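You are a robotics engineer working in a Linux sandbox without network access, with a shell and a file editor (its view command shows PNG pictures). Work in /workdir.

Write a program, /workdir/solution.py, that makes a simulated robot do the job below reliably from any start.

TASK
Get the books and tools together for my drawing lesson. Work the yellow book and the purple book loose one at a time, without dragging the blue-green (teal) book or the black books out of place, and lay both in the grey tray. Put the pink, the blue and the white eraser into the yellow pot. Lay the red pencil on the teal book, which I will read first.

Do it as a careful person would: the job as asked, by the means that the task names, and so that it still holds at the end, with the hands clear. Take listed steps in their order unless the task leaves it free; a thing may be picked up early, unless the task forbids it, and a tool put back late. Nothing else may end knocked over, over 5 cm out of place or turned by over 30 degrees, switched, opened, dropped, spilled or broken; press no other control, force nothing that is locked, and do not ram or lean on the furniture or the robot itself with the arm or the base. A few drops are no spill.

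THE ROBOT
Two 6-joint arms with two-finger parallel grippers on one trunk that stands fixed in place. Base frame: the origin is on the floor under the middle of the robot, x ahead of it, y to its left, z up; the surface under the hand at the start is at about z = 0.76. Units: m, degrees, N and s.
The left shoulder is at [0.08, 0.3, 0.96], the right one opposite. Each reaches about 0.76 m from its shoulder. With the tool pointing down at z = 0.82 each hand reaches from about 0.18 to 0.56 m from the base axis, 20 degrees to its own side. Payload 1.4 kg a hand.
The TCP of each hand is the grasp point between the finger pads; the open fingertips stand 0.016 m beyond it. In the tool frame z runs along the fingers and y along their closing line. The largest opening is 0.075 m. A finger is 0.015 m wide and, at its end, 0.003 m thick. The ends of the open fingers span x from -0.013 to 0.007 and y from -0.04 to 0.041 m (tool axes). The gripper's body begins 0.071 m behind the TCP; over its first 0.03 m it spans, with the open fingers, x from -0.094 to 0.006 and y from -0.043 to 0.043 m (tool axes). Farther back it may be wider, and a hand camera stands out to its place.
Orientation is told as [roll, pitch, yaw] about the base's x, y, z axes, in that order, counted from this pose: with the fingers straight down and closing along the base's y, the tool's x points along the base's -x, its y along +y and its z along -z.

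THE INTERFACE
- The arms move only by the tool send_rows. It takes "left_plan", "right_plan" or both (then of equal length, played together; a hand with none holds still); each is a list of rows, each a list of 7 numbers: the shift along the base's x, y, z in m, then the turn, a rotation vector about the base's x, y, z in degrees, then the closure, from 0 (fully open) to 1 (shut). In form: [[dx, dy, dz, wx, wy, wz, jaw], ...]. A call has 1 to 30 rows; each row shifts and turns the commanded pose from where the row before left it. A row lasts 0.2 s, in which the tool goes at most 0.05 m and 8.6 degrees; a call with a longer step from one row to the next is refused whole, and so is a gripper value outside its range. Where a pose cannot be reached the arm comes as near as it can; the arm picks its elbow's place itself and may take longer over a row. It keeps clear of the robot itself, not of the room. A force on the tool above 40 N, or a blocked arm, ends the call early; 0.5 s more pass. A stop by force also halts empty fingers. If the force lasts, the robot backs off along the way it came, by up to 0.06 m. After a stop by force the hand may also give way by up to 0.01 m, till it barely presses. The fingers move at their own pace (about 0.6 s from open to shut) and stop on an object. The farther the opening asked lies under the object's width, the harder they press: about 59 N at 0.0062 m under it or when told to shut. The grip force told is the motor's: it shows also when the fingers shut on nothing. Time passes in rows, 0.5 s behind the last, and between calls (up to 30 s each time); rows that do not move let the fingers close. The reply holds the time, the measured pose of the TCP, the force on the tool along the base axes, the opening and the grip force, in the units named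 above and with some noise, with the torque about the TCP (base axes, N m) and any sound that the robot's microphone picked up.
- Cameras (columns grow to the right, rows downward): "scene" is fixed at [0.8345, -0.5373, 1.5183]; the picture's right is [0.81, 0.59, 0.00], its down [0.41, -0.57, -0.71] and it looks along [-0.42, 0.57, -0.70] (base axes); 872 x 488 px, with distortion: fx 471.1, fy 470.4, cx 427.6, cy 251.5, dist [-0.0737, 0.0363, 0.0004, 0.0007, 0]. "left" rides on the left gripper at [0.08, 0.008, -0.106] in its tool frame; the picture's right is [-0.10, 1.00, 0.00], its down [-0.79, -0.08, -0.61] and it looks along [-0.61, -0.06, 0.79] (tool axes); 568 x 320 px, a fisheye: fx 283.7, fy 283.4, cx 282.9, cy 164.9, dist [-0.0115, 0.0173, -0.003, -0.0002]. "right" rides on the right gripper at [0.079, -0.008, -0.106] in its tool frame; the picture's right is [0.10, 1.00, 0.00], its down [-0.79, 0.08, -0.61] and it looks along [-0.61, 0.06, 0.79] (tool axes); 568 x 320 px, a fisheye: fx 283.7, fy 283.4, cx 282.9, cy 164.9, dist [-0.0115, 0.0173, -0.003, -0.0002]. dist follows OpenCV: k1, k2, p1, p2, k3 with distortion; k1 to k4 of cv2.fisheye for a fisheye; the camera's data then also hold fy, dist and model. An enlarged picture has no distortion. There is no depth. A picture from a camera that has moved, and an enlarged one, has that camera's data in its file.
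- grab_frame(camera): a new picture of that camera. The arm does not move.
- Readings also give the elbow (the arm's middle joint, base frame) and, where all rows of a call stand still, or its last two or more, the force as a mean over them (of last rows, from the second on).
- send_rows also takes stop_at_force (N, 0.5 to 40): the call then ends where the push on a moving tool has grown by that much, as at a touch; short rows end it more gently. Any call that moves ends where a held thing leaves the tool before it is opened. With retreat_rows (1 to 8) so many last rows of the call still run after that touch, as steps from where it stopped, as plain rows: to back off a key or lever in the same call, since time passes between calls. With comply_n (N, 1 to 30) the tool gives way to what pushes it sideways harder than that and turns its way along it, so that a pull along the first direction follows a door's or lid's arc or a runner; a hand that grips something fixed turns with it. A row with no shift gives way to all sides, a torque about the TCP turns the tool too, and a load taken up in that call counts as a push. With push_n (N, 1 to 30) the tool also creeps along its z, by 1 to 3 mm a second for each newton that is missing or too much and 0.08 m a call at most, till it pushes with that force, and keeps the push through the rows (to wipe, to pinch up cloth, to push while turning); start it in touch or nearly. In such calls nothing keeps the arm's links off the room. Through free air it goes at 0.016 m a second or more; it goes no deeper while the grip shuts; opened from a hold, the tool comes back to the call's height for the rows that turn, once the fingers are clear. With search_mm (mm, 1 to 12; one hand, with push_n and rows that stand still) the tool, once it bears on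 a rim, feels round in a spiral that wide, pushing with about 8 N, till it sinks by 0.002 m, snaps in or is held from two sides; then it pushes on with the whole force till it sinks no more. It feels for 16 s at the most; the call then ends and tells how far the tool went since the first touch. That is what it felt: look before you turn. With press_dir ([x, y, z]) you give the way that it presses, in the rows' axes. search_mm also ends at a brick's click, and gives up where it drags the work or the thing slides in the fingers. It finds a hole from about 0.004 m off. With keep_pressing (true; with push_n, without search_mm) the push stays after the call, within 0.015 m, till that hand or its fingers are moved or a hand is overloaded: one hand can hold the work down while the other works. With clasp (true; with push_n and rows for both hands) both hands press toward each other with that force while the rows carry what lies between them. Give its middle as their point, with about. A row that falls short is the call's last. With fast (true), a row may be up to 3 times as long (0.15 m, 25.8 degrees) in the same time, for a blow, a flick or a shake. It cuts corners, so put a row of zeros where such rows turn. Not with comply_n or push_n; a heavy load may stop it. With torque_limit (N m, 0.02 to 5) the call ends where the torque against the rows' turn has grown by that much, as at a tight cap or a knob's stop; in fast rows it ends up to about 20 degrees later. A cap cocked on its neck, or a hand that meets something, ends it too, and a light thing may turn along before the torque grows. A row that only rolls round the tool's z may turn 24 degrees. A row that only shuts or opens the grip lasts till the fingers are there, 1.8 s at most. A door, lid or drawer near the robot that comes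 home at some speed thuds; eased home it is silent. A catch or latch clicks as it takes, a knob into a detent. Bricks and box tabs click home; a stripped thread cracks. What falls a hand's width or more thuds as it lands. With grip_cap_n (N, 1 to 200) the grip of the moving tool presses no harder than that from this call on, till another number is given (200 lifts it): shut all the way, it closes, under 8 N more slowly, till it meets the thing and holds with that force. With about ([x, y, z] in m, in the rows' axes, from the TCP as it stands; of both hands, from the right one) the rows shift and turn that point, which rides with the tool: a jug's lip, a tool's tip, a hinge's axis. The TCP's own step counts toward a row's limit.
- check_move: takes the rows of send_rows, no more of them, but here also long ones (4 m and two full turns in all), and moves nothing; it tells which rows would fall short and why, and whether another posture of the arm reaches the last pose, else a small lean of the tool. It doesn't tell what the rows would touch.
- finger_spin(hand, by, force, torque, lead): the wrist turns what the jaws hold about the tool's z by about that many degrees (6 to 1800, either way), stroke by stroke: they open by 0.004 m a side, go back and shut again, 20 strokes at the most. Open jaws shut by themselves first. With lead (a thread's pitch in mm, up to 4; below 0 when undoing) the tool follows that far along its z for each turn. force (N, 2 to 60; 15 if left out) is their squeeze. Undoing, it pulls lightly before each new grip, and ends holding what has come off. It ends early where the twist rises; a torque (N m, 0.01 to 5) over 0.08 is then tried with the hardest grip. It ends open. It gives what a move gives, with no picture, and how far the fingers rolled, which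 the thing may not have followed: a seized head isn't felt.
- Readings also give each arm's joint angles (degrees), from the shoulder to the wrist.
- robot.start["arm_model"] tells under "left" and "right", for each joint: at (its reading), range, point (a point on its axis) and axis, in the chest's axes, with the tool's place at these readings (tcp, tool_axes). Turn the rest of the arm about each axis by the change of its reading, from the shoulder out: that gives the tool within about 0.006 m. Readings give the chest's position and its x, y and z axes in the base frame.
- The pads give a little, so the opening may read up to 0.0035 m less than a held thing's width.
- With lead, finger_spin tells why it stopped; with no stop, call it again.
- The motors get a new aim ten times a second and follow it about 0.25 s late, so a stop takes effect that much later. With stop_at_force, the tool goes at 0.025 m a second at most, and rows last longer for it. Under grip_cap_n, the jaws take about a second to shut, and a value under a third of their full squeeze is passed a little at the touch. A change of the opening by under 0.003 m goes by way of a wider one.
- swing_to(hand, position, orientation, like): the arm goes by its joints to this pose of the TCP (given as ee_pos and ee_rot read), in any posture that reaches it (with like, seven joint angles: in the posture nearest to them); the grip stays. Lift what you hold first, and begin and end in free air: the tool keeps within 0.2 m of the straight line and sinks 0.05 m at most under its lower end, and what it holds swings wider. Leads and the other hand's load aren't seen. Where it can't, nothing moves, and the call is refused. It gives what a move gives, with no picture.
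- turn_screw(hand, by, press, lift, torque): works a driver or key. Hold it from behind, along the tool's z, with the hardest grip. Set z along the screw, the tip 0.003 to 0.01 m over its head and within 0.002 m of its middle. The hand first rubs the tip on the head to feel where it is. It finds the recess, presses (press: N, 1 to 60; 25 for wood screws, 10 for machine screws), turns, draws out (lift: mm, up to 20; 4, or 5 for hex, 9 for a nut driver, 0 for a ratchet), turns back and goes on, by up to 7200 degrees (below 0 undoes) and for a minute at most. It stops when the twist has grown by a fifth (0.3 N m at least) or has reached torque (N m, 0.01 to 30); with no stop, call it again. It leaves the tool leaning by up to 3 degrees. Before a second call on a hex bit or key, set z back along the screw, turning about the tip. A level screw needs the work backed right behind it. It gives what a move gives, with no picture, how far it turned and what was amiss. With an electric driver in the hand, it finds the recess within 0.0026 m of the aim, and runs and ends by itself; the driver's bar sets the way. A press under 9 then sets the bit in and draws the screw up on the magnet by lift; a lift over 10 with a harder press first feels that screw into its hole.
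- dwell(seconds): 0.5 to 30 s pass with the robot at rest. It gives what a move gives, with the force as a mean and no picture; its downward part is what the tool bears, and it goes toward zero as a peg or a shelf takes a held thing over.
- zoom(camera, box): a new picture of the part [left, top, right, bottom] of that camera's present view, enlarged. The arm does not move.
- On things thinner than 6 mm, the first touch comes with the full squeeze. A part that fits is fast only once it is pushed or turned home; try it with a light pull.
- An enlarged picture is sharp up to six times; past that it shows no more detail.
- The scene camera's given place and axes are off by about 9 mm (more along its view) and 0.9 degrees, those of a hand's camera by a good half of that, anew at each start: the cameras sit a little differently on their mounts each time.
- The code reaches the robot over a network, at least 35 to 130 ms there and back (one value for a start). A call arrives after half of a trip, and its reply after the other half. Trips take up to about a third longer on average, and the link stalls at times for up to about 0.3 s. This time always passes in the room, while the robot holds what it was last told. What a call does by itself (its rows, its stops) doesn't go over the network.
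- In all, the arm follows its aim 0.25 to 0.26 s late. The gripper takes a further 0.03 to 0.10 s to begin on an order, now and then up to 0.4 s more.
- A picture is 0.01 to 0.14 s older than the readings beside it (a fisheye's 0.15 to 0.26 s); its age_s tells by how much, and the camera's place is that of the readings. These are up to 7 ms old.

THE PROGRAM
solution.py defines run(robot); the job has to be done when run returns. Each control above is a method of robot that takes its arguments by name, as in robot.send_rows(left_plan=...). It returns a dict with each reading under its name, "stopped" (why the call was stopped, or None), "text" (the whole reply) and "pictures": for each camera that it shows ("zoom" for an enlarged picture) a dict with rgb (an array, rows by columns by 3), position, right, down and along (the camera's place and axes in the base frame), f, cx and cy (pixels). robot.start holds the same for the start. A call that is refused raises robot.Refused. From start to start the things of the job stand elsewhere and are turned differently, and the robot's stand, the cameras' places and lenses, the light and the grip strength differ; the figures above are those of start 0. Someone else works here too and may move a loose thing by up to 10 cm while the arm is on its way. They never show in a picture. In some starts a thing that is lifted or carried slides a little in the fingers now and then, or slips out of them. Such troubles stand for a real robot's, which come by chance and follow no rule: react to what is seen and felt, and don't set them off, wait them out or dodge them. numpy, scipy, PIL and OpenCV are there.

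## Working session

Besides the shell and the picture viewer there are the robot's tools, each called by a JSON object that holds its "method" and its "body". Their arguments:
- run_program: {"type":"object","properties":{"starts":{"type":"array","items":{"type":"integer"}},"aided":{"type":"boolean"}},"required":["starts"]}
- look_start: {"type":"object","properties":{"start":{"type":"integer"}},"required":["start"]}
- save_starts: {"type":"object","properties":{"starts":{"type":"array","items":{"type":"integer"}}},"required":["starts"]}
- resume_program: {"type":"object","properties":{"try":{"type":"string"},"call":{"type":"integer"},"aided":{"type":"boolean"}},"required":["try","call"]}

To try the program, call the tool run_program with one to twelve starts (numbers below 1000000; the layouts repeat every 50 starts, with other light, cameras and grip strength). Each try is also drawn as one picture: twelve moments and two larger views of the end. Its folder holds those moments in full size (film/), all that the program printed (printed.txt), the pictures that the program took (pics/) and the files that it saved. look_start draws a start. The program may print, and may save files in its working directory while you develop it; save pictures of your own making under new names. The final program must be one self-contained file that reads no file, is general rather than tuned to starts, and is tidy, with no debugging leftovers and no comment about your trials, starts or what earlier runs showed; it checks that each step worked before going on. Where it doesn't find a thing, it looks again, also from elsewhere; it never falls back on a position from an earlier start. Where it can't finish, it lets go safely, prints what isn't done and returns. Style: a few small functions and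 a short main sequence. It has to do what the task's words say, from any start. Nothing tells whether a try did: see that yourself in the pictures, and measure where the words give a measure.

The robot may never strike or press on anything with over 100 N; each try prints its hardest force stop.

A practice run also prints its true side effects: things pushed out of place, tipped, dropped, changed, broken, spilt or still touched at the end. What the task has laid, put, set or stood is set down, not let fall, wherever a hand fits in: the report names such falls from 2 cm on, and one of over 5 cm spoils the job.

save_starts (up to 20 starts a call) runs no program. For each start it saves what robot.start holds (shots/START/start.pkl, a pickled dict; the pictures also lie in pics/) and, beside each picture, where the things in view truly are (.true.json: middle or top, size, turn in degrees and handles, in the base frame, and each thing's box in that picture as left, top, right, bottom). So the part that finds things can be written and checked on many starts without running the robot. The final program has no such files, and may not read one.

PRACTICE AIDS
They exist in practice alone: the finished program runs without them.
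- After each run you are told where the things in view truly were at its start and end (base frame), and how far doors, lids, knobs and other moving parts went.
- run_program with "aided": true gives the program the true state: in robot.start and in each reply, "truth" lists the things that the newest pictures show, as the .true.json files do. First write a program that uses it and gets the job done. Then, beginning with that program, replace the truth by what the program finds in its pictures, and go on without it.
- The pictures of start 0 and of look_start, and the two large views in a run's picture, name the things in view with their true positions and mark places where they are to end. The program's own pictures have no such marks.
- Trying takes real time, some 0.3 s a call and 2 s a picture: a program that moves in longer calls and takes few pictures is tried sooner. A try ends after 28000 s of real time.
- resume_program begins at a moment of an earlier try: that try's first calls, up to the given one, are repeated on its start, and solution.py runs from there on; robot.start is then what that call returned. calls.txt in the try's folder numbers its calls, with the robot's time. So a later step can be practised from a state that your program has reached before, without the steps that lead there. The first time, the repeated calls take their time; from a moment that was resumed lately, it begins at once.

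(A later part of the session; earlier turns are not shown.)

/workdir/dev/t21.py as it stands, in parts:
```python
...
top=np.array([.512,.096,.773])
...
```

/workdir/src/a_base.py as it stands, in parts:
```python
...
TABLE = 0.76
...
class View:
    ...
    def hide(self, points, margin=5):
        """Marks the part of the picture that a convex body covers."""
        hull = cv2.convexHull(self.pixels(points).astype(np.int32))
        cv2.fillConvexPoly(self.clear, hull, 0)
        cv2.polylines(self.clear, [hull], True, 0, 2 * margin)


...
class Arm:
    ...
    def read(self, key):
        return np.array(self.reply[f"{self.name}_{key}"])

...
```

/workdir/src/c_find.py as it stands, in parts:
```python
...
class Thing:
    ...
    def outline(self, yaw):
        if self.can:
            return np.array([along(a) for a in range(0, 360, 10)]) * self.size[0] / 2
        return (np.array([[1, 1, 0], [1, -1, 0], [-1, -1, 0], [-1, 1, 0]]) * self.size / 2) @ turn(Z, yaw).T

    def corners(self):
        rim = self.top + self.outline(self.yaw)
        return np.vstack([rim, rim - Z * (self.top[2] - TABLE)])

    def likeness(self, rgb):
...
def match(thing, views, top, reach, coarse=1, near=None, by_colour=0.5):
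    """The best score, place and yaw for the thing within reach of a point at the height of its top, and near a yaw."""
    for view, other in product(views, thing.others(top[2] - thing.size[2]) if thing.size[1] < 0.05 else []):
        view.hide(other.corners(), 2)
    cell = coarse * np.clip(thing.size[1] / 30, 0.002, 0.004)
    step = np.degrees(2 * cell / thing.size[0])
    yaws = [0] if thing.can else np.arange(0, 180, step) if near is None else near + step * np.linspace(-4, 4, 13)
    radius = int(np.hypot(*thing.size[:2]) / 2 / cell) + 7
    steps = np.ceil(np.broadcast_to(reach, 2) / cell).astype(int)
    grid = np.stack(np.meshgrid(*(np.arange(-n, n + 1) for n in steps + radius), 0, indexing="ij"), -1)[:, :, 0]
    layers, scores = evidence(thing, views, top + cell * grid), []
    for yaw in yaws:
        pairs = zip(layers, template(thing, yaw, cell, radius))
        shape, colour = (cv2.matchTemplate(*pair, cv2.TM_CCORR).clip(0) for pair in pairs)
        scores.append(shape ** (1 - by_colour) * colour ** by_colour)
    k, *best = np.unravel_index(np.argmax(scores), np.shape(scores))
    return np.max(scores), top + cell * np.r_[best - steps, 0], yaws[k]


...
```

```bash
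cd /workdir && cat src/a_base.py src/b_calib.py
```

```text
"""Gets a drawing lesson ready: two books into the tray, three erasers into the pot, the red pencil onto the teal book.

The arms first survey the desk with their hand cameras, which also calibrates them. Each step then looks for its
things anew, checks its result by sight or touch, and is tried again if it did not work.
"""
from collections import namedtuple
from contextlib import suppress
from copy import copy
from itertools import combinations, product

import cv2
import numpy as np
from scipy.optimize import approx_fprime

TABLE = 0.76
CLEAR = 0.965  # a height that clears everything on the desk
X, Y, Z = np.eye(3)
DOWN = np.diag([-1.0, 1.0, -1.0])
OPEN = 0.075
TIP = 0.014  # how far the fingertips stand beyond the TCP
APEXES = np.array([[0.0066, y, 0.01] for y in (-0.0388, 0, 0.0388)])  # the tips that the camera sees, open and shut
ERRORS = np.repeat([0.5, 3, 0.004, 0.3, 0.003], 3)  # of arm zeros, wrist zeros, camera's place and turn, tool's place
HOME = np.array([0, 27, 93, 60, 90, 0])
STIFFNESS = np.array([80, 72, 75, 10, 10, 10])  # of the joints' motors, N m per radian
FLEX = 1.3  # degrees that a joint bends unread under the arm's own weight, per m of lever


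class Failed(Exception):
    """A step did not work."""


# ---------------------------------------------------------------- geometry

def turn(axis, degrees):
    return cv2.Rodrigues(axis * np.radians(degrees))[0]


def rotation(start, end):
    """The rotation vector, in degrees, from one set of axes to another."""
    return np.degrees(cv2.Rodrigues(end @ start.T)[0][:, 0])


def unit(v):
    return v / np.linalg.norm(v, axis=-1, keepdims=True)


def wrap(degrees, period=360):
    return (degrees + period / 2) % period - period / 2


def along(heading):
    return turn(Z, heading) @ X


def bearing(v):
    return np.degrees(np.arctan2(v[1], v[0]))


def eased(steps):
    """What follows the first of these steps, smoothed so that it starts and ends softly."""
    padded = np.array([steps[0], *steps, steps[-1], steps[-1]])
    return (padded[:-2] + padded[1:-1] + padded[2:]) / 3


def aim(heading, pitch, roll=0):
    """Tool axes with the fingers pointing along a heading, pitched down and rolled about themselves."""
    return turn(Z, heading) @ turn(Y, pitch - 90) @ turn(Z, roll) @ DOWN


class Pose(namedtuple("Pose", "position axes opening weight lever", defaults=(None, 0, 0))):
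    """A place for the tool, with the opening to take there and a weight that hangs at a lever from it."""

    def moved(self, shift):
        return self._replace(position=self.position + shift)

    def hand(self, width):
        """Points all over the hand, the wrist and the camera."""
        wrist, camera = box((-0.1, 0.03), (-0.04, 0.04), (-0.095, -0.2)), box((0, 0.1), (-0.025, 0.025), (-0.1, -0.15))
        parts = [*hand_parts(width), wrist, camera]
        points = np.vstack([np.linspace(part[:, None], part, 7).reshape(-1, 3) for part in parts])
        return self.position + points @ self.axes.T

    def high(self, clear=CLEAR):
        """This pose, raised till the whole hand is above a height."""
        return self.moved(Z * max(0, clear - self.hand(OPEN)[:, 2].min()))


def box(*spans):
    return np.array(list(product(*spans)))


def hand_parts(width):
    """Corner points, in the tool frame, of the two fingers and of the gripper's body."""
    finger = np.array([[0.007, 0, TIP], [0.007, 0.003, TIP], [-0.007, 0, TIP], [-0.007, 0.003, TIP],
                       [0.008, 0.031, -0.055], [-0.03, 0.031, -0.055], [-0.065, 0.004, -0.055], [0.008, 0.004, -0.07]])
    finger = finger + Y * width / 2
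    half = max(0.046, width / 2 + 0.031)
    return [finger, finger * [1, -1, 1], box((-0.094, 0.008), (-half, half), (-0.066, -0.09))]


class View:
    """A picture and the place it was taken from."""

    def __init__(self, pic):
        self.pic, self.rgb = pic, pic["rgb"]
        self.position = np.array(pic["position"], float)
        self.axes = np.array([pic["right"], pic["down"], pic["along"]], float).T
        self.lens = np.array([[pic["f"], 0, pic["cx"]], [0, pic.get("fy", pic["f"]), pic["cy"]], [0, 0, 1]])
        self.clear = np.ones(self.rgb.shape[:2], np.uint8)

    def pixels(self, points):
        x, y, z = np.moveaxis((points - self.position) @ self.axes, -1, 0)
        r, k = np.hypot(x, y) + 1e-9, self.pic.get("dist", np.zeros(4))
        if self.pic.get("model") == "fisheye":
            a = np.arctan2(r, z)
            a = a * np.polyval([k[3], k[2], k[1], k[0], 1], np.minimum(a * a, 2))
        else:
            a = r / np.maximum(z, 1e-3)
            a = a * np.polyval([k[1], k[0], 1], np.minimum(a * a, 2))
        return np.stack([x * a / r, y * a / r], -1) * self.lens.diagonal()[:2] + self.lens[:2, 2]

    def rays(self, pixels):
        """Directions, in the camera's axes, through pixels of a hand camera."""
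        flat = cv2.fisheye.undistortPoints(np.array(pixels, float)[None], self.lens, np.array(self.pic["dist"]))[0]
        return unit(np.c_[flat, np.ones(len(flat))])

    def hide(self, points, margin=5):
        """Marks the part of the picture that a convex body covers."""
        hull = cv2.convexHull(self.pixels(points).astype(np.int32))
        cv2.fillConvexPoly(self.clear, hull, 0)
        cv2.polylines(self.clear, [hull], True, 0, 2 * margin)


# ---------------------------------------------------------------- arms

class Arm:
    """One arm. Its poses are (position, axes) of the true tool: the readings corrected by the calibration."""

    def __init__(self, robot, name):
        self.robot, self.name, self.reply = robot, name, robot.start
        model, chest = robot.start["arm_model"][name], np.array(robot.start["chest position"])
        self.at, self.range, points, axes = (np.delete(model[k], 2, 0) for k in ("at", "range", "point", "axis"))
        self.points, self.axes = points + chest, unit(axes)
        self.tool = model["tcp"] + chest, np.array(model["tool_axes"]).T
        self.range += [2, -2]
        self.range[2, 0] = 36  # a nearly straight elbow gives no sound force reading
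        self.zero, self.mount, self.shift = np.zeros(6), np.zeros(6), np.zeros(3)
        self.command, self.opening = self.joints(), OPEN
        self.taken = None  # the small thing that it took last, and the grasp

    def read(self, key):
        return np.array(self.reply[f"{self.name}_{key}"])

    def joints(self):
        return np.delete(self.read("joint angles"), 2)

    def chain(self, q, shift=0):
        """The tool's position and axes, and the joints' points and axes, at these angles."""
        rot, points, axes = np.eye(3), [], []
        for angle, point, axis in zip(q - self.at, self.points, self.axes):
            step = turn(axis, angle)
            points.append(rot @ point + shift)
            axes.append(rot @ axis)
            rot, shift = rot @ step, shift + rot @ (point - step @ point)
        return rot @ self.tool[0] + shift, rot @ self.tool[1], np.array(points), np.array(axes)

    def true_chain(self, q):
        _, _, points, axes = self.chain(q)
        flex = -FLEX * np.cross(axes, points[4] - points)[:, 2] * [0, 1, 1, 0, 0, 0]
        return self.chain(q + self.zero + flex, self.shift)

    def correct(self, zero, mount, offset):
        """Sets the joints' zeros, the camera's mount and how far off the tool is in the home posture."""
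        self.zero, self.mount = zero, mount
        self.shift = self.shift + offset + self.chain(HOME)[0] - self.true_chain(HOME)[0]

    def pose(self):
        return Pose(*self.true_chain(self.joints())[:2])

    def solve(self, pose):
        """Joint readings that come nearest to a pose, and by how much they miss it."""
        q, (low, high) = np.r_[bearing(pose.position - self.points[0]), HOME[1:]], self.range.T
        for _ in range(40):
            p, rot, points, pivots = self.true_chain(q)
            error = np.r_[pose.position - p, 0.1 * np.radians(rotation(rot, pose.axes))]
            slope = np.vstack([np.cross(pivots, p - points).T, 0.1 * pivots.T])
            for _ in range(2):
                step = np.degrees(np.linalg.solve(slope.T @ slope + 1e-4 * np.eye(6), slope.T @ error))
                slope = slope * ~((q <= low) & (step < 0) | (q >= high) & (step > 0))
            if np.abs(step).max() < 0.02:
                break
            q = np.clip(q + step * min(1, 25 / np.abs(step).max()), low, high)
        return q, np.linalg.norm(error)

    def reaches(self, *poses):
        return all(self.solve(pose)[1] < 0.001 for pose in poses)

    def brace(self, pose):
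        """The joint command under which the soft arm sags into the pose with its load."""
        q = self.solve(pose)[0]
        _, _, points, pivots = self.true_chain(q)
        torque = pose.weight * np.cross(pivots, pose.position + pose.lever - points)[:, 2]
        return np.clip(q + np.degrees(torque / STIFFNESS), *self.range.T)

    def steps(self, path):
        """The tool's shift and turn from each set of joint angles to the next."""
        poses = [self.chain(q) for q in path]
        return np.array([np.r_[b[0] - a[0], rotation(a[1], b[1])] for a, b in zip(poses, poses[1:])])

    def plan(self, path, openings):
        closures = np.clip(1 - np.divide(openings, OPEN), 0, 1)
        return {f"{self.name}_plan": np.c_[self.steps([self.command, *path]), closures].tolist()}

    def clears_body(self, *poses):
        path = [*np.linspace(self.command, self.brace(poses[0].high()), 9)[1:], *map(self.brace, poses)]
        return "robot's body" not in self.robot.check_move(**self.plan(path, [self.opening] * len(path)))["text"]

    def play(self, path, openings, **options):
        self.reply = self.robot.send_rows(**self.plan(path, openings), **options)
        self.command, self.opening = path[-1], openings[-1]
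        note(command=(self.name, self.command))  #DBG
        why = self.reply["stopped"]
        if why or "out of reach" in self.reply["text"]:
            self.stay()
            raise Failed(why or f"the {self.name} arm does not reach")

    def stay(self):
        """Makes the place where the arm has come to rest its command."""
        self.reply = self.robot.dwell(seconds=0.5)
        self.command = self.joints()
        note(command=(self.name, self.command))  #DBG
        position, orientation = self.read("ee_pos").tolist(), self.read("ee_rot").tolist()
        with suppress(self.robot.Refused):
            self.robot.swing_to(hand=self.name, position=position, orientation=orientation)

    def ramp(self, start, end, step):
        """Joint angles from start to end, with the tool's steps no longer than given."""
        for n in range(1, 200):
            path = np.linspace(start, end, n + 1)
            if np.all(np.linalg.norm(self.steps(path).reshape(-1, 2, 3), axis=2) < [step, 8]):
                return list(path[1:])

    def go(self, *poses, step=0.04, at_once=False):
        """Moves through these poses, each as nearly as the arm can take it; with at_once, in a single call."""
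        path, openings = [self.command], [self.opening]
        for pose in poses:
            ramp = self.ramp(path[-1], self.brace(pose), step)
            opening = openings[-1] if pose.opening is None else pose.opening
            path += ramp
            openings += list(np.linspace(openings[-1], opening, len(ramp) + 1)[1:])
        path, openings = eased(path), eased(openings)
        if at_once and len(path) > 30 and step < 0.045:
            return self.go(*poses, step=step + 0.004, at_once=True)
        for i in range(0, len(path), 30):
            self.play(path[i:i + 30], openings[i:i + 30])

    def settle(self, *poses, step=0.01, within=0.012):
        """Comes to rest at each pose in turn, trimming its aim against the joints' friction. Tells the last trim."""
        trim = np.zeros(3)
        for pose in poses:
            for _ in range(3):
                self.go(pose.moved(trim), step=step)
                error = pose.position - self.pose().position
                note(settle=(error, trim))  #DBG
                if np.linalg.norm(error) < 0.002:
                    break
                trim = np.clip(trim + 0.8 * error, -0.012, 0.012)
            if np.linalg.norm(error) > within:
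                raise Failed(f"something is in the way of the {self.name} hand")
        return trim

    def touch_down(self, near, pose):
        """Goes by way of a near pose to a pose, and on down till the fingertips touch. There it eases off."""
        trim = self.settle(near)
        free = self.read("contact_force")[2]
        for depth in np.arange(0.004, 0.028, 0.004):
            self.go(pose.moved(trim - depth * Z), step=0.008)
            height = self.pose().position[2] - pose.position[2]
            snap("touch %.0f %.1f" % (depth * 1000, height * 1000), False)  #DBG
            if height + depth > 0.006 or self.read("contact_force")[2] > free + 4:
                break
        self.go(pose.moved(trim + height * Z))

    def grip(self, opening, force=200):
        """Sets the fingers and tells the opening they come to."""
        self.play([self.command] * 2, [opening] * 2, grip_cap_n=force)
        return self.read("grip_width")

    def holds(self):
        return self.opening == 0 and self.read("grip_width") > 0.003

    def travel(self, pose, clear=CLEAR):
        """Goes to a pose over the top of everything on the desk."""
        start, end = (self.solve(p.high(clear))[0] for p in (self.pose(), pose))
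        way = [Pose(*self.true_chain(q)[:2]).high(clear) for q in [start, *self.ramp(start, end, 0.037)]]
        self.go(*way, pose.high(clear), pose)

    def shoot(self):
        """A picture taken at rest, with the joint angles and the opening."""
        self.reply = self.robot.dwell(seconds=0.5)
        return self.robot.grab_frame(camera=self.name)["pictures"][self.name], self.joints(), self.read("grip_width")

    def camera(self, pic, q, play=0):
        """The hand camera's view, put at its true place."""
        view = View(pic)
        (p0, rot0), (p, rot) = self.chain(q)[:2], self.true_chain(q + play)[:2]
        view.position = p + rot @ (rot0.T @ (view.position - p0) + self.mount[:3])
        view.axes = rot @ turn(self.mount[3:], 1) @ rot0.T @ view.axes
        return view

    def view(self, pic, q, width):
        """The same, with the hand's own parts masked."""
        view, (p, rot) = self.camera(pic, q), self.true_chain(q)[:2]
        for part in hand_parts(width):
            view.hide(p + part @ rot.T)
        return view

    def look(self):
        return self.view(*self.shoot())


# ---------------------------------------------------------------- calibration

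def matched_rays(views):
    """Features seen in two views each: the two views' numbers, and the two rays in the cameras' axes."""
    sift, features, matches = cv2.SIFT_create(contrastThreshold=0.02), [], []
    for view in views:
        points, marks = sift.detectAndCompute(np.sqrt(255 * view.rgb.mean(2)).astype(np.uint8), view.clear)
        features.append((view.rays([p.pt for p in points]), marks))
    for i, j in combinations(range(len(views)), 2):
        pairs = cv2.BFMatcher().knnMatch(features[i][1], features[j][1], k=2)
        pairs = [a for a, b in pairs if a.distance < 0.72 * b.distance]
        if len(pairs) >= 20:
            a, b = features[i][0][[p.queryIdx for p in pairs]], features[j][0][[p.trainIdx for p in pairs]]
            flat = a[:, :2] / a[:, 2:], b[:, :2] / b[:, 2:]
            good = cv2.findEssentialMat(*flat, np.eye(3), cv2.RANSAC, 0.999, 0.004)[1]
            if good is not None and good.sum() >= 15:
                matches += [(i, j, a[k], b[k]) for k in np.flatnonzero(good)]
    if len(matches) < 100:
        raise Failed("the hand camera shows too little to calibrate the arm")
    return [np.array(column) for column in zip(*matches)]


def fingertips(shut, opened):
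    """Pixels of the tips, from left to right, of an open finger, the shut pair and the other open finger."""
    change = np.log((opened.rgb + 15.0) / (shut.rgb + 15.0))[80:190, 150:420]
    change = np.linalg.norm(change - np.median(change, axis=(0, 1)), axis=2)
    count, labels, stats, _ = cv2.connectedComponentsWithStats(cv2.medianBlur((change > 0.45).astype(np.uint8), 3))
    if count < 4:
        raise Failed("the fingertips are not to be seen")
    tips = []
    for label in 1 + np.argsort(-stats[1:, cv2.CC_STAT_AREA])[:3]:
        rows, columns = np.nonzero(labels == label)
        tips.append((150 + columns[rows < rows.min() + 3].mean(), 80 + rows.min()))
    return sorted(tips)


def ray_misfit(views, i, j, a, b):
    """In pixels: how far matched rays pass each other, and how far from the table top they meet."""
    places, axes = np.array([v.position for v in views]), np.array([v.axes for v in views])
    a, b = np.einsum("nij,nj->ni", axes[i], a), np.einsum("nij,nj->ni", axes[j], b)
    base = unit(places[j] - places[i])
    na, nb = np.cross(base, a), np.cross(base, b)
    on_table = places[i] + a * ((TABLE + 0.001 - places[i, 2]) / np.minimum(a[:, 2], -0.05))[:, None]
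    return (283 * (na * b).sum(1) / np.sqrt((na * na + nb * nb).sum(1) + 1e-6),
            200 * (np.cross(unit(on_table - places[j]), b) * unit(na)).sum(1))


def calibrate(arms, shots, tips):
    """Fits the arms' errors so that the views agree with each other, with the table top and with the fingertips."""
    matches = matched_rays([arm.view(*shot) for arm, shot in shots])
    count = len(matches[0])

    def misfit(x):
        fingers = []
        for arm, errors in zip(arms, x[:30].reshape(2, 15) * ERRORS):
            arm.correct(*np.split(errors, [6, 12]))
            (pic, q, _), pixels = tips[arm]
            p, rot = arm.true_chain(q)[:2]
            fingers += list(arm.camera(pic, q).pixels(p + APEXES @ rot.T) - pixels)
        backlash = x[30:].reshape(-1, 3) @ (0.12 * np.eye(6)[[0, 4, 5]])
        views = [arm.camera(pic, q, play) for (arm, (pic, q, _)), play in zip(shots, backlash)]
        return np.concatenate([*ray_misfit(views, *matches), *fingers])

    x = np.zeros(30 + 3 * len(shots))
    for scale in (15, 10, 5, 3, 2, 1, 1, 0.5, 0.5, 0.5):
        error, slope = misfit(x), approx_fprime(x, misfit, 1e-3)
        weight = np.repeat([1, scale < 3, 10], [count, count, 12]) / (scale ** 2 + error ** 2)
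        x -= np.linalg.solve(weight * slope.T @ slope + np.eye(len(x)), weight * slope.T @ error + x)
    if np.median(np.abs(misfit(x)[:count])) > 1:
        raise Failed("the hand cameras' views do not agree")
    r = misfit(x); n = count  #DBG
    return n, np.median(np.abs(r[:n])), (np.abs(r[n:2*n]) < 1).mean(), r[2*n:], x[:30].reshape(2, 15) * ERRORS  #DBG
```

```bash
cd /workdir && cat src/e_books.py; cat dev/build.sh; cat dev/pv.py dev/t21.py dev/t20.py
```

```text
# ---------------------------------------------------------------- books

BOOK_WEIGHT = 9  # N
THICKNESS = 0.034
TRAY_FLOOR = TABLE + 0.004
PINCH, GRASP = 0.016, 0.038  # how deep the fingers go over an edge
WIDE = 0.062  # their opening round an edge
LOWERING = [  # the fingers' depth and pitch, the height of the book's near edge, and the share of its weight in hand
    (GRASP, 42, 0.08, 0.5), (GRASP, 48, 0.065, 0.5), (GRASP, 52, 0.045, 0.5),
    (0.015, 55, 0.026, 0.4), (0, 57, 0.016, 0.2), (-0.02, 57, 0.016, 0)]


class Edge(namedtuple("Edge", "middle heading span skew")):
    """A book's edge: its middle, the heading and span to the opposite edge, and the hand's skew to that heading."""

    def hold(self, depth, pitch, slope=0, opening=None, share=0):
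        """The hand at this edge, with the book raised by it to a slope and a share of its weight in the hand."""
        frame = turn(Z, self.heading) @ turn(Y, pitch)
        axes = frame @ aim(self.skew, 0, -90)
        inward = depth * frame[:, 0] - TIP * axes[:, 2]
        edge = self.middle + Z * self.span * np.sin(np.radians(slope))
        lever = (share == 1) * self.span / 2 * frame[:, 0] - inward
        return Pose(edge + inward, axes, opening, share * BOOK_WEIGHT, lever)


def edge_of(book, side, skew):
    """The book's long (side 1) or short (side 0) edge that faces the right arm."""
    heading = wrap(book.yaw + 90 * side - 30, 180) + 30
    return Edge(book.top - Z * THICKNESS / 2 - along(heading) * book.size[side] / 2, heading, book.size[side], skew)


def take_edge(arm, edge, depth, pitch):
    arm.travel(edge.hold(-0.04, pitch, opening=WIDE))
    arm.settle(edge.hold(-0.012, pitch), edge.hold(depth, pitch), step=0.008)
    snap("at edge")  #DBG
    if not 0.029 < arm.grip(0) < 0.042:
        raise Failed("the fingers did not close on the book")


def slide_book(arm, edge, goal, depth):
    """Lifts the book a little by an edge, moves that edge to the goal and lets go."""
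    take_edge(arm, edge, depth, 8)
    arm.go(edge.hold(depth, 8, 4, share=0.45), goal.hold(depth, 8, 4, share=0.45), goal.hold(depth, 8), step=0.01)
    snap("slid")  #DBG
    arm.grip(WIDE)
    arm.go(goal.hold(-0.04, 8), step=0.015)
    snap("let go")  #DBG


def draw_by_cover(arm, book, shift):
    """Moves a book that offers no edge, with the fingertips pressed on its cover."""
    axes = aim(bearing(book.top - arm.points[0]), 50)
    start = Pose(book.top + 0.015 * unit(shift) - TIP * axes[:, 2], axes, 0)
    end = start.moved(shift + 0.03 * unit(shift))
    arm.travel(start.moved(0.03 * Z))
    arm.go(start, step=0.01)
    arm.go(start._replace(weight=-12), end._replace(weight=-12), end, end.moved(0.03 * Z), step=0.02)
    snap("drawn")  #DBG


def work_loose(left, right, book, below):
    """Draws the book out over the pile, and turns it if the tray needs that. Tells the edge to carry it by."""
    endwise = abs(wrap(TRAY.yaw, 180)) < 45
    for _ in range(7):
        find(left, book)
        spine = edge_of(book, 1, 20)
        if spine.middle[2] < TABLE + 0.07:
            raise Failed(f"the {book.name} lies too low to get a finger under it")
        if book.origin is None:
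            book.origin, below.yaw = spine, book.yaw
            below.top = book.top + PINCH * along(spine.heading) - Z * THICKNESS
        pile, frame = book.origin, turn(Z, book.origin.heading)
        inward, leftward, _ = (spine.middle - pile.middle) @ frame
        if inward > 0.004:
            park(right)
            draw_by_cover(left, book, pile.middle - spine.middle)
            continue
        park(left)
        spine = spine._replace(skew=np.clip(20 - spine.heading, 5, 35))
        if endwise and spine.heading < pile.heading - 18 and leftward < -0.008:
            return edge_of(book, 0, 5)
        if inward > -0.02:
            drawn = spine._replace(middle=pile.middle + frame @ [-0.036, 0, 0], heading=pile.heading)
            slide_book(right, spine, drawn, PINCH)
        elif endwise:
            turned = Edge(pile.middle + frame @ [-0.02, -0.024, 0], pile.heading - 30, pile.span, 30)
            slide_book(right, spine._replace(skew=30), turned, 0.03)
        else:
            return spine
    raise Failed(f"the {book.name} does not come loose")


def carry_book(arm, *way):
    """Takes the book along a way in one call, as the soft arm cannot halt with it in the air."""
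    for _ in range(2):
        with suppress(Failed):
            return arm.go(*way, step=0.028, at_once=True)
        if not arm.holds():
            raise Failed("the book slipped out of the fingers")
        way = way[np.argmin([np.linalg.norm(pose.position - arm.pose().position) for pose in way]):]
    raise Failed("something is in the way of the book")


def lay_in_tray(arm, book, edge, floor):
    """Carries the book over, rests its far edge in the tray and lets it down along the lower finger."""
    take_edge(arm, edge, GRASP, 12)
    heading = wrap(TRAY.yaw, 90)
    bed = edge._replace(middle=np.r_[TRAY.top[:2], floor] - (edge.span / 2 - 0.025) * along(heading), heading=heading)
    slope = np.degrees(np.arcsin(0.095 / edge.span))

    def lowered(depth, pitch, height, share, shut=False):
        slope = np.degrees(np.arcsin(height / edge.span))
        gape = np.radians(pitch - slope)
        opening = min(OPEN, (THICKNESS + GRASP * np.sin(gape)) / np.cos(gape))
        pose = bed.hold(depth, pitch, slope, 0 if shut else opening, share)
        return pose.moved(pose.axes[:, 1] * np.sign(pose.axes[2, 1]) * opening / 2)

    carry_book(arm, edge.hold(GRASP, 12, 6, share=0.25), edge.hold(GRASP, 12, 12, share=0.45),
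               edge.hold(GRASP, 12, 12, share=1).moved(0.035 * Z),
               bed.hold(GRASP, 20, share=1).moved(Z * (edge.middle[2] + 0.05 - floor)),
               lowered(GRASP, slope, 0.095, 1, True), lowered(GRASP, slope, 0.095, 0.5, True))
    book.top = np.r_[TRAY.top[:2], floor + THICKNESS]
    snap("down")  #DBG
    for stage in LOWERING:
        arm.go(lowered(*stage), step=0.006)
    snap("lowered")  #DBG
    arm.go(lowered(-0.02, 57, 0.1, 0), step=0.02)
    snap("out")  #DBG


def book_to_tray(arms, book, below, floor):
    """Takes the book off the one below it and lays it in the tray, on a floor at this height."""
    left, right = arms
    find(right, TRAY)
    if TRAY.distance(book.top - Z) > 0:
        lay_in_tray(right, book, work_loose(left, right, book, below), floor)
    find(right, book)
    if book.juts_from(TRAY) > 0.01:
        raise Failed(f"the {book.name} does not lie within the tray")
#!/bin/sh
# build.sh [final | extra files...]
cd /workdir
if [ "$1" = final ]; then cat src/*.py | grep -v '#DBG' > solution.py; else cat src/*.py "$@" dev/hook.py > solution.py; fi
python -c "import ast;ast.parse(open('solution.py').read())" && wc -l solution.py
# views of an unlogged run from its pics, with calibration from a logged run of the same start
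import sys,pickle,json
exec(open('dev/rl.py').read())
def picview(A,V,path,width=0):
    pic=json.load(open(path+'.json'));pic['rgb']=cv2.imread(path+'.png')[...,::-1].copy();h=path.split('_')[-1];arm=A[h]
    v0=[v for v in V.values() if v.arm is arm][0];r0=View(v0.pic);p0,R0=arm.chain(v0.q)[:2];r=View(pic)
    R=r.axes@r0.axes.T@R0;u,_,w=np.linalg.svd(R);R=u@w;p=r.position-R@R0.T@(r0.position-p0);q=arm.solve(Pose(p,R))[0]
    for _ in range(20):
        pp,RR,pts,ax=arm.chain(q);e=np.r_[p-pp,.1*np.radians(rotation(RR,R))];J=np.vstack([np.cross(ax,pp-pts).T,.1*ax.T]);q=q+np.degrees(np.linalg.solve(J.T@J+1e-6*np.eye(6),J.T@e))
    return arm.view(pic,q,np.array(width))
exec(open('dev/pv.py').read())
np.set_printoptions(precision=3,suppress=True,linewidth=200)
A,V,TT,S=reload('runs/028_start189')
for i,n,s,p,y in S:
    if i<200: t=[x for x in THINGS if x.name==n][0];t.top,t.yaw=p,y
TEAL.top,TEAL.yaw=np.array([.606,.172,.862]),90
top=np.array([.512,.096,.773])
for n,w in (255,0),(259,0),(262,0),(266,.075),(280,0),(284,.041),(305,0),(308,0),(311,0):
    v=picview(A,V,'runs/027_start189/pics/%d_right'%n,w)
    tint=lambda p:(np.log(cv2.getRectSubPix(v.rgb,(5,5),v.pixels(p)).mean((0,1))+1)@[[1,.5],[-1,-1.5],[0,1]])
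    s,p,y=match(PINK,[v],top,.12);e=match(PINK,[v],top,.01,by_colour=0)[0];c=match(PINK,[v],top,.01,by_colour=1)[0]
    u=v.pixels(top+PINK.outline(-110)).astype(int)
    print(n,'%.2f'%s,p-top,round(y),'edge %.2f col %.2f'%(e,c),'tint',tint(top),tint(top+.02*along(70)),'table',tint(top-[.03,0,.013]),'clear',v.clear[u[:,1],u[:,0]])
T=[]
for ns,tp in (((255,259,262),top-[.014,.015,0]),((266,),top-[.014,.015,0]),((284,),top-[.014,.015,0]),((305,308,311),top)):
    mk=lambda:[picview(A,V,'runs/027_start189/pics/%d_right'%n,{266:.075,284:.041}.get(n,0)) for n in ns]
    vs=mk();r=[match(PINK,vs,tp,.004,by_colour=b)[0] for b in(.5,0,1)]
    keep=TEAL.top;TEAL.top=None;v2=mk();r2=[match(PINK,v2,tp,.004,by_colour=b)[0] for b in(.5,0,1)];TEAL.top=keep
    print(ns,np.array(r),'no teal mask',np.array(r2))
    g=tp+.002*np.stack(np.meshgrid(np.arange(-30,31),np.arange(-30,31),0,indexing='ij'),-1)[:,:,0]
    e,c=evidence(PINK,vs,g);rgb=np.mean([cv2.remap(v.rgb,v.pixels(g).astype('f4'),None,1) for v in vs],0)[...,::-1]
    T.append(np.vstack([255*(rgb/255)**.55,np.repeat(255*np.linalg.norm(e,axis=2,keepdims=True),3,2),np.repeat(255*(c+.5),3,2)]))
cv2.imwrite('/tmp/m.png',cv2.resize(np.hstack(T),None,fx=4,fy=4,interpolation=0))
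# close-look scores: true vs. displaced searches
import sys,pickle,collections
exec(open('dev/rl.py').read())
D=collections.defaultdict(lambda:([],[]));rng=np.random.default_rng(0)
for d in sys.argv[1:]:
    A,V,TT,S=reload(d)
    for i,name,score,p,yaw in S:
        if i not in V or name not in TT[i] or name=='tray': continue
        t=[x for x in THINGS if x.name==name][0];T=TT[i][name];top=np.r_[T['centre'][:2],T['foot_top_z'][1]];v=V[i]
        if np.linalg.norm(v.position-p)>.23: continue
        for x in THINGS:
            if x.name in TT[i]: U=TT[i][x.name];x.top=np.r_[U['centre'][:2],U['foot_top_z'][1]];x.yaw=U['yaw']+90*(x is TRAY)
        if np.linalg.norm(top-p)>.02: D[name][1].append((round(score,2),'real'));continue
        D[name][0].append(round(score,2));base=v.clear.copy()
        for k in range(3):
            v.clear=base.copy();s,pl,_=match(t,[v],top+along(rng.uniform(0,360))*rng.uniform(.06,.1),.03 if t.can else .025)
            if np.linalg.norm(pl-top)>.02: D[name][1].append((round(float(s),2),round(1000*np.linalg.norm(pl-top))))
for k,(a,b) in D.items(): print(k,len(a),[float(x) for x in np.round(sorted(a)[:6],2).astype(str)],len(b),sorted(b,key=lambda x:-x[0])[:10],'real',[float(x[0]) for x in b if x[1]=='real'])
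```

```bash
cd /workdir && cat dev/rl.py dev/t13.py; (time python dev/t20.py runs/024_* runs/025_*) 2>&1 | tail -20
```

```text
# reload a run: arms with calibration, views by call number
import glob,time,os
def seen(*a): pass
def note(**a): pass
exec(''.join(l for f in sorted(glob.glob('src/*.py')) for l in open(f) if '#DBG' not in l))
exec(open('dev/ld.py').read())
_NM = {'tray': 'drawing tray', 'pot': 'pencil pot', 'pink eraser': 'big eraser', 'blue eraser': 'small eraser', 'white eraser': 'eraser', 'red pencil': 'two B pencil'}
def reload(d):
    L=pickle.load(open(d+'/log.pkl','rb')); A={n:Arm(Fake(L[0][2]),n) for n in('left','right')}
    for k,a,r in L:
        if k=='note' and 'cal' in a: n,z,m,s=a['cal'];A[n].zero,A[n].mount,A[n].shift=z,m,s
    V={};T={};TT={};S=[];i=-1;last=None
    for k,a,r in L:
        if k=='note':
            if 'seen' in a:S.append((i,*a['seen']))
            continue
        i+=1
        for t in r.get('truth',[]):
            for kk,v in _NM.items():
                if t['name']==v:T[kk]=t
        if k=='grab_frame' and a['camera']!='scene':
            n=a['camera'];q=np.delete(last[n+'_joint angles'],2);V[i]=A[n].view(r['pictures'][n],q,np.array(last[n+'_grip_width']));TT[i]=dict(T);V[i].arm=A[n];V[i].q=q;V[i].width=last[n+'_grip_width']
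        if 'left_ee_pos' in r:last=r
    return A,V,TT,S
# global search on logged surveys: true score and best false score
exec(open('dev/rl.py').read())
C=pickle.load(open('dev/cal.pkl','rb'))
def surveyed(d):
    L,S=load(d)
    if (d,'left') in C:
        V=[]
        for n in S:
            a=Arm(Fake(L[0][2]),n); a.zero,a.mount,a.shift=C[d,n]; V+=[a.view(*s) for s in S[n][:5]+S[n][6:]]
    else:
        _,W,_,S=reload(d);V=[W[k] for k in sorted(W) if k<S[0][0] and W[k].width<.01]
    return V,truths(L)
NM={YELLOW:'book4',TRAY:'drawing tray',POT:'pencil pot',PINK:'big eraser',BLUE:'small eraser',WHITE:'eraser',PENCIL:'two B pencil'}
if __name__=='__main__':
  for d in sys.argv[1:]:
    V,T=surveyed(d);o=d[5:].ljust(12)
    for th in NM: th.top=None
    for th,n in NM.items():
        R=[];seen=lambda t,s,p,n:R.append((s,p));src=open('src/c_find.py').read();exec(src[src.index('def locate'):])
        locate(th,V,search_desk(th,V)[1],.02);c=np.array(T[n]['centre'][:2]);e=np.linalg.norm((R[0][1] if th.top is None else th.top)[:2]-c)*1000
        th.top=np.r_[c,T[n]['foot_top_z'][1]];th.yaw=T[n]['yaw']*(th is not YELLOW)+90*(th in(YELLOW,TRAY));keep=th.top,th.yaw;K=[v.clear.copy() for v in V]
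        for v in V:v.hide(th.corners(),2)
        locate(th,V,search_desk(th,V)[1],.02);th.top,th.yaw=keep
        for v,k in zip(V,K):v.clear=k
        o+=' | %s %.2f %2.0f f%.2f'%(th.name[:3],R[0][0],e,R[1][0])
    print(o,flush=True)
pink eraser 26 [0.66, 0.72, 0.73, 0.75, 0.77, 0.77] 78 [(0.36, 117), (0.35, 37), (0.29, 131), (0.28, 51), (0.27, 76), (0.26, 35), (0.24, 77), (0.22, 74), (0.22, 104), (0.21, 77)] real []
pot 73 [0.28, 0.34, 0.34, 0.34, 0.35, 0.35] 218 [(0.27, 22), (0.23, 52), (0.21, 58), (0.21, 28), (0.21, 69), (0.2, 25), (0.2, 101), (0.19, 104), (0.18, 98), (0.18, 53)] real []
blue eraser 28 [0.72, 0.75, 0.78, 0.78, 0.79, 0.82] 84 [(0.2, 53), (0.19, 60), (0.19, 60), (0.18, 59), (0.18, 104), (0.18, 70), (0.17, 66), (0.17, 41), (0.16, 94), (0.16, 85)] real []
white eraser 26 [0.52, 0.68, 0.71, 0.74, 0.78, 0.81] 78 [(0.37, 76), (0.33, 115), (0.27, 75), (0.26, 96), (0.22, 84), (0.19, 75), (0.17, 69), (0.17, 92), (0.17, 82), (0.16, 96)] real []
red pencil 25 [0.58, 0.6, 0.62, 0.62, 0.63, 0.63] 75 [(0.49, 37), (0.49, 44), (0.47, 47), (0.45, 40), (0.42, 47), (0.42, 52), (0.41, 46), (0.4, 48), (0.4, 35), (0.4, 114)] real []

real	0m26.175s
user	0m25.197s
sys	0m0.704s
```

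```bash
cd /workdir && python - <<'E'
import re
s=open('src/c_find.py').read()
s=s.replace('''    def corners(self):
        rim = self.top + self.outline(self.yaw)
        return np.vstack([rim, rim - Z * (self.top[2] - TABLE)])
''','''    def corners(self, level=TABLE):
        """Its outline at its top, and again at this level."""
        rim = self.top + self.outline(self.yaw)
        return np.vstack([rim, rim + Z * (level - self.top[2])])
''')
s=s.replace("view.hide(other.corners(), 2)","view.hide(other.corners(top[2]), 0)")
open('src/c_find.py','w').write(s)
E
python dev/t21.py; python dev/t20.py runs/024_* runs/025_*
```

```text
255 0.34 [-0.018 -0.014  0.   ] 76 edge 0.17 col 0.16 tint [1.008 0.301] [1.448 0.118] table [0.553 0.077] clear [1 1 0 0]
259 0.68 [-0.012 -0.016  0.   ] 69 edge 0.48 col 0.41 tint [1.149 0.435] [1.368 0.096] table [0.611 0.033] clear [1 1 1 0]
262 0.77 [-0.012 -0.014  0.   ] 69 edge 0.70 col 0.57 tint [1.135 0.409] [1.373 0.183] table [0.501 0.099] clear [1 1 1 0]
266 0.68 [-0.014 -0.016  0.   ] 69 edge 0.42 col 0.42 tint [1.301 0.297] [0.896 0.184] table [ 0.747 -0.033] clear [1 1 1 0]
280 0.76 [-0.012 -0.016  0.   ] 69 edge 0.62 col 0.48 tint [1.071 0.415] [ 1.305 -0.096] table [0.559 0.067] clear [1 1 1 0]
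284 0.72 [-0.01  -0.016  0.   ] 69 edge 0.58 col 0.47 tint [1.176 0.399] [1.309 0.332] table [0.283 0.129] clear [1 1 1 0]
305 0.59 [-0.002  0.     0.   ] 73 edge 0.65 col 0.56 tint [1.057 0.39 ] [1.097 0.412] table [0.565 0.035] clear [1 1 1 0]
308 0.62 [-0.004 -0.002  0.   ] 73 edge 0.65 col 0.59 tint [1.104 0.397] [1.12  0.404] table [ 0.649 -0.004] clear [1 1 1 0]
311 0.59 [-0.002  0.002  0.   ] 73 edge 0.60 col 0.58 tint [1.033 0.389] [1.12  0.423] table [0.572 0.074] clear [1 1 1 0]
(255, 259, 262) [0.713 0.794 0.641] no teal mask [0.771 0.872 0.681]
(266,) [0.671 0.842 0.55 ] no teal mask [0.67  0.842 0.549]
(284,) [0.7   0.807 0.608] no teal mask [0.75  0.921 0.621]
(305, 308, 311) [0.599 0.635 0.565] no teal mask [0.779 0.896 0.684]
pink eraser 26 [0.66, 0.72, 0.73, 0.75, 0.77, 0.77] 78 [(0.36, 117), (0.35, 37), (0.29, 131), (0.28, 51), (0.27, 76), (0.26, 79), (0.26, 35), (0.24, 77), (0.22, 74), (0.22, 104)] real []
pot 73 [0.28, 0.34, 0.34, 0.34, 0.35, 0.35] 218 [(0.27, 22), (0.23, 52), (0.21, 58), (0.21, 28), (0.21, 69), (0.2, 25), (0.2, 101), (0.19, 104), (0.18, 98), (0.18, 53)] real []
blue eraser 28 [0.72, 0.75, 0.78, 0.78, 0.79, 0.82] 84 [(0.2, 62), (0.19, 60), (0.19, 62), (0.18, 108), (0.18, 73), (0.17, 66), (0.17, 49), (0.17, 41), (0.16, 81), (0.16, 94)] real []
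white eraser 26 [0.52, 0.68, 0.71, 0.74, 0.78, 0.81] 78 [(0.37, 76), (0.33, 115), (0.27, 75), (0.26, 96), (0.24, 83), (0.2, 69), (0.19, 95), (0.19, 75), (0.17, 69), (0.17, 69)] real []
red pencil 25 [0.58, 0.6, 0.62, 0.62, 0.63, 0.63] 75 [(0.49, 37), (0.49, 44), (0.47, 47), (0.45, 40), (0.42, 47), (0.42, 52), (0.41, 46), (0.4, 48), (0.4, 35), (0.4, 114)] real [][ WARN:0@4.272] global loadsave.cpp:1063 imwrite_ Unsupported depth image for selected encoder is fallbacked to CV_8U.
```

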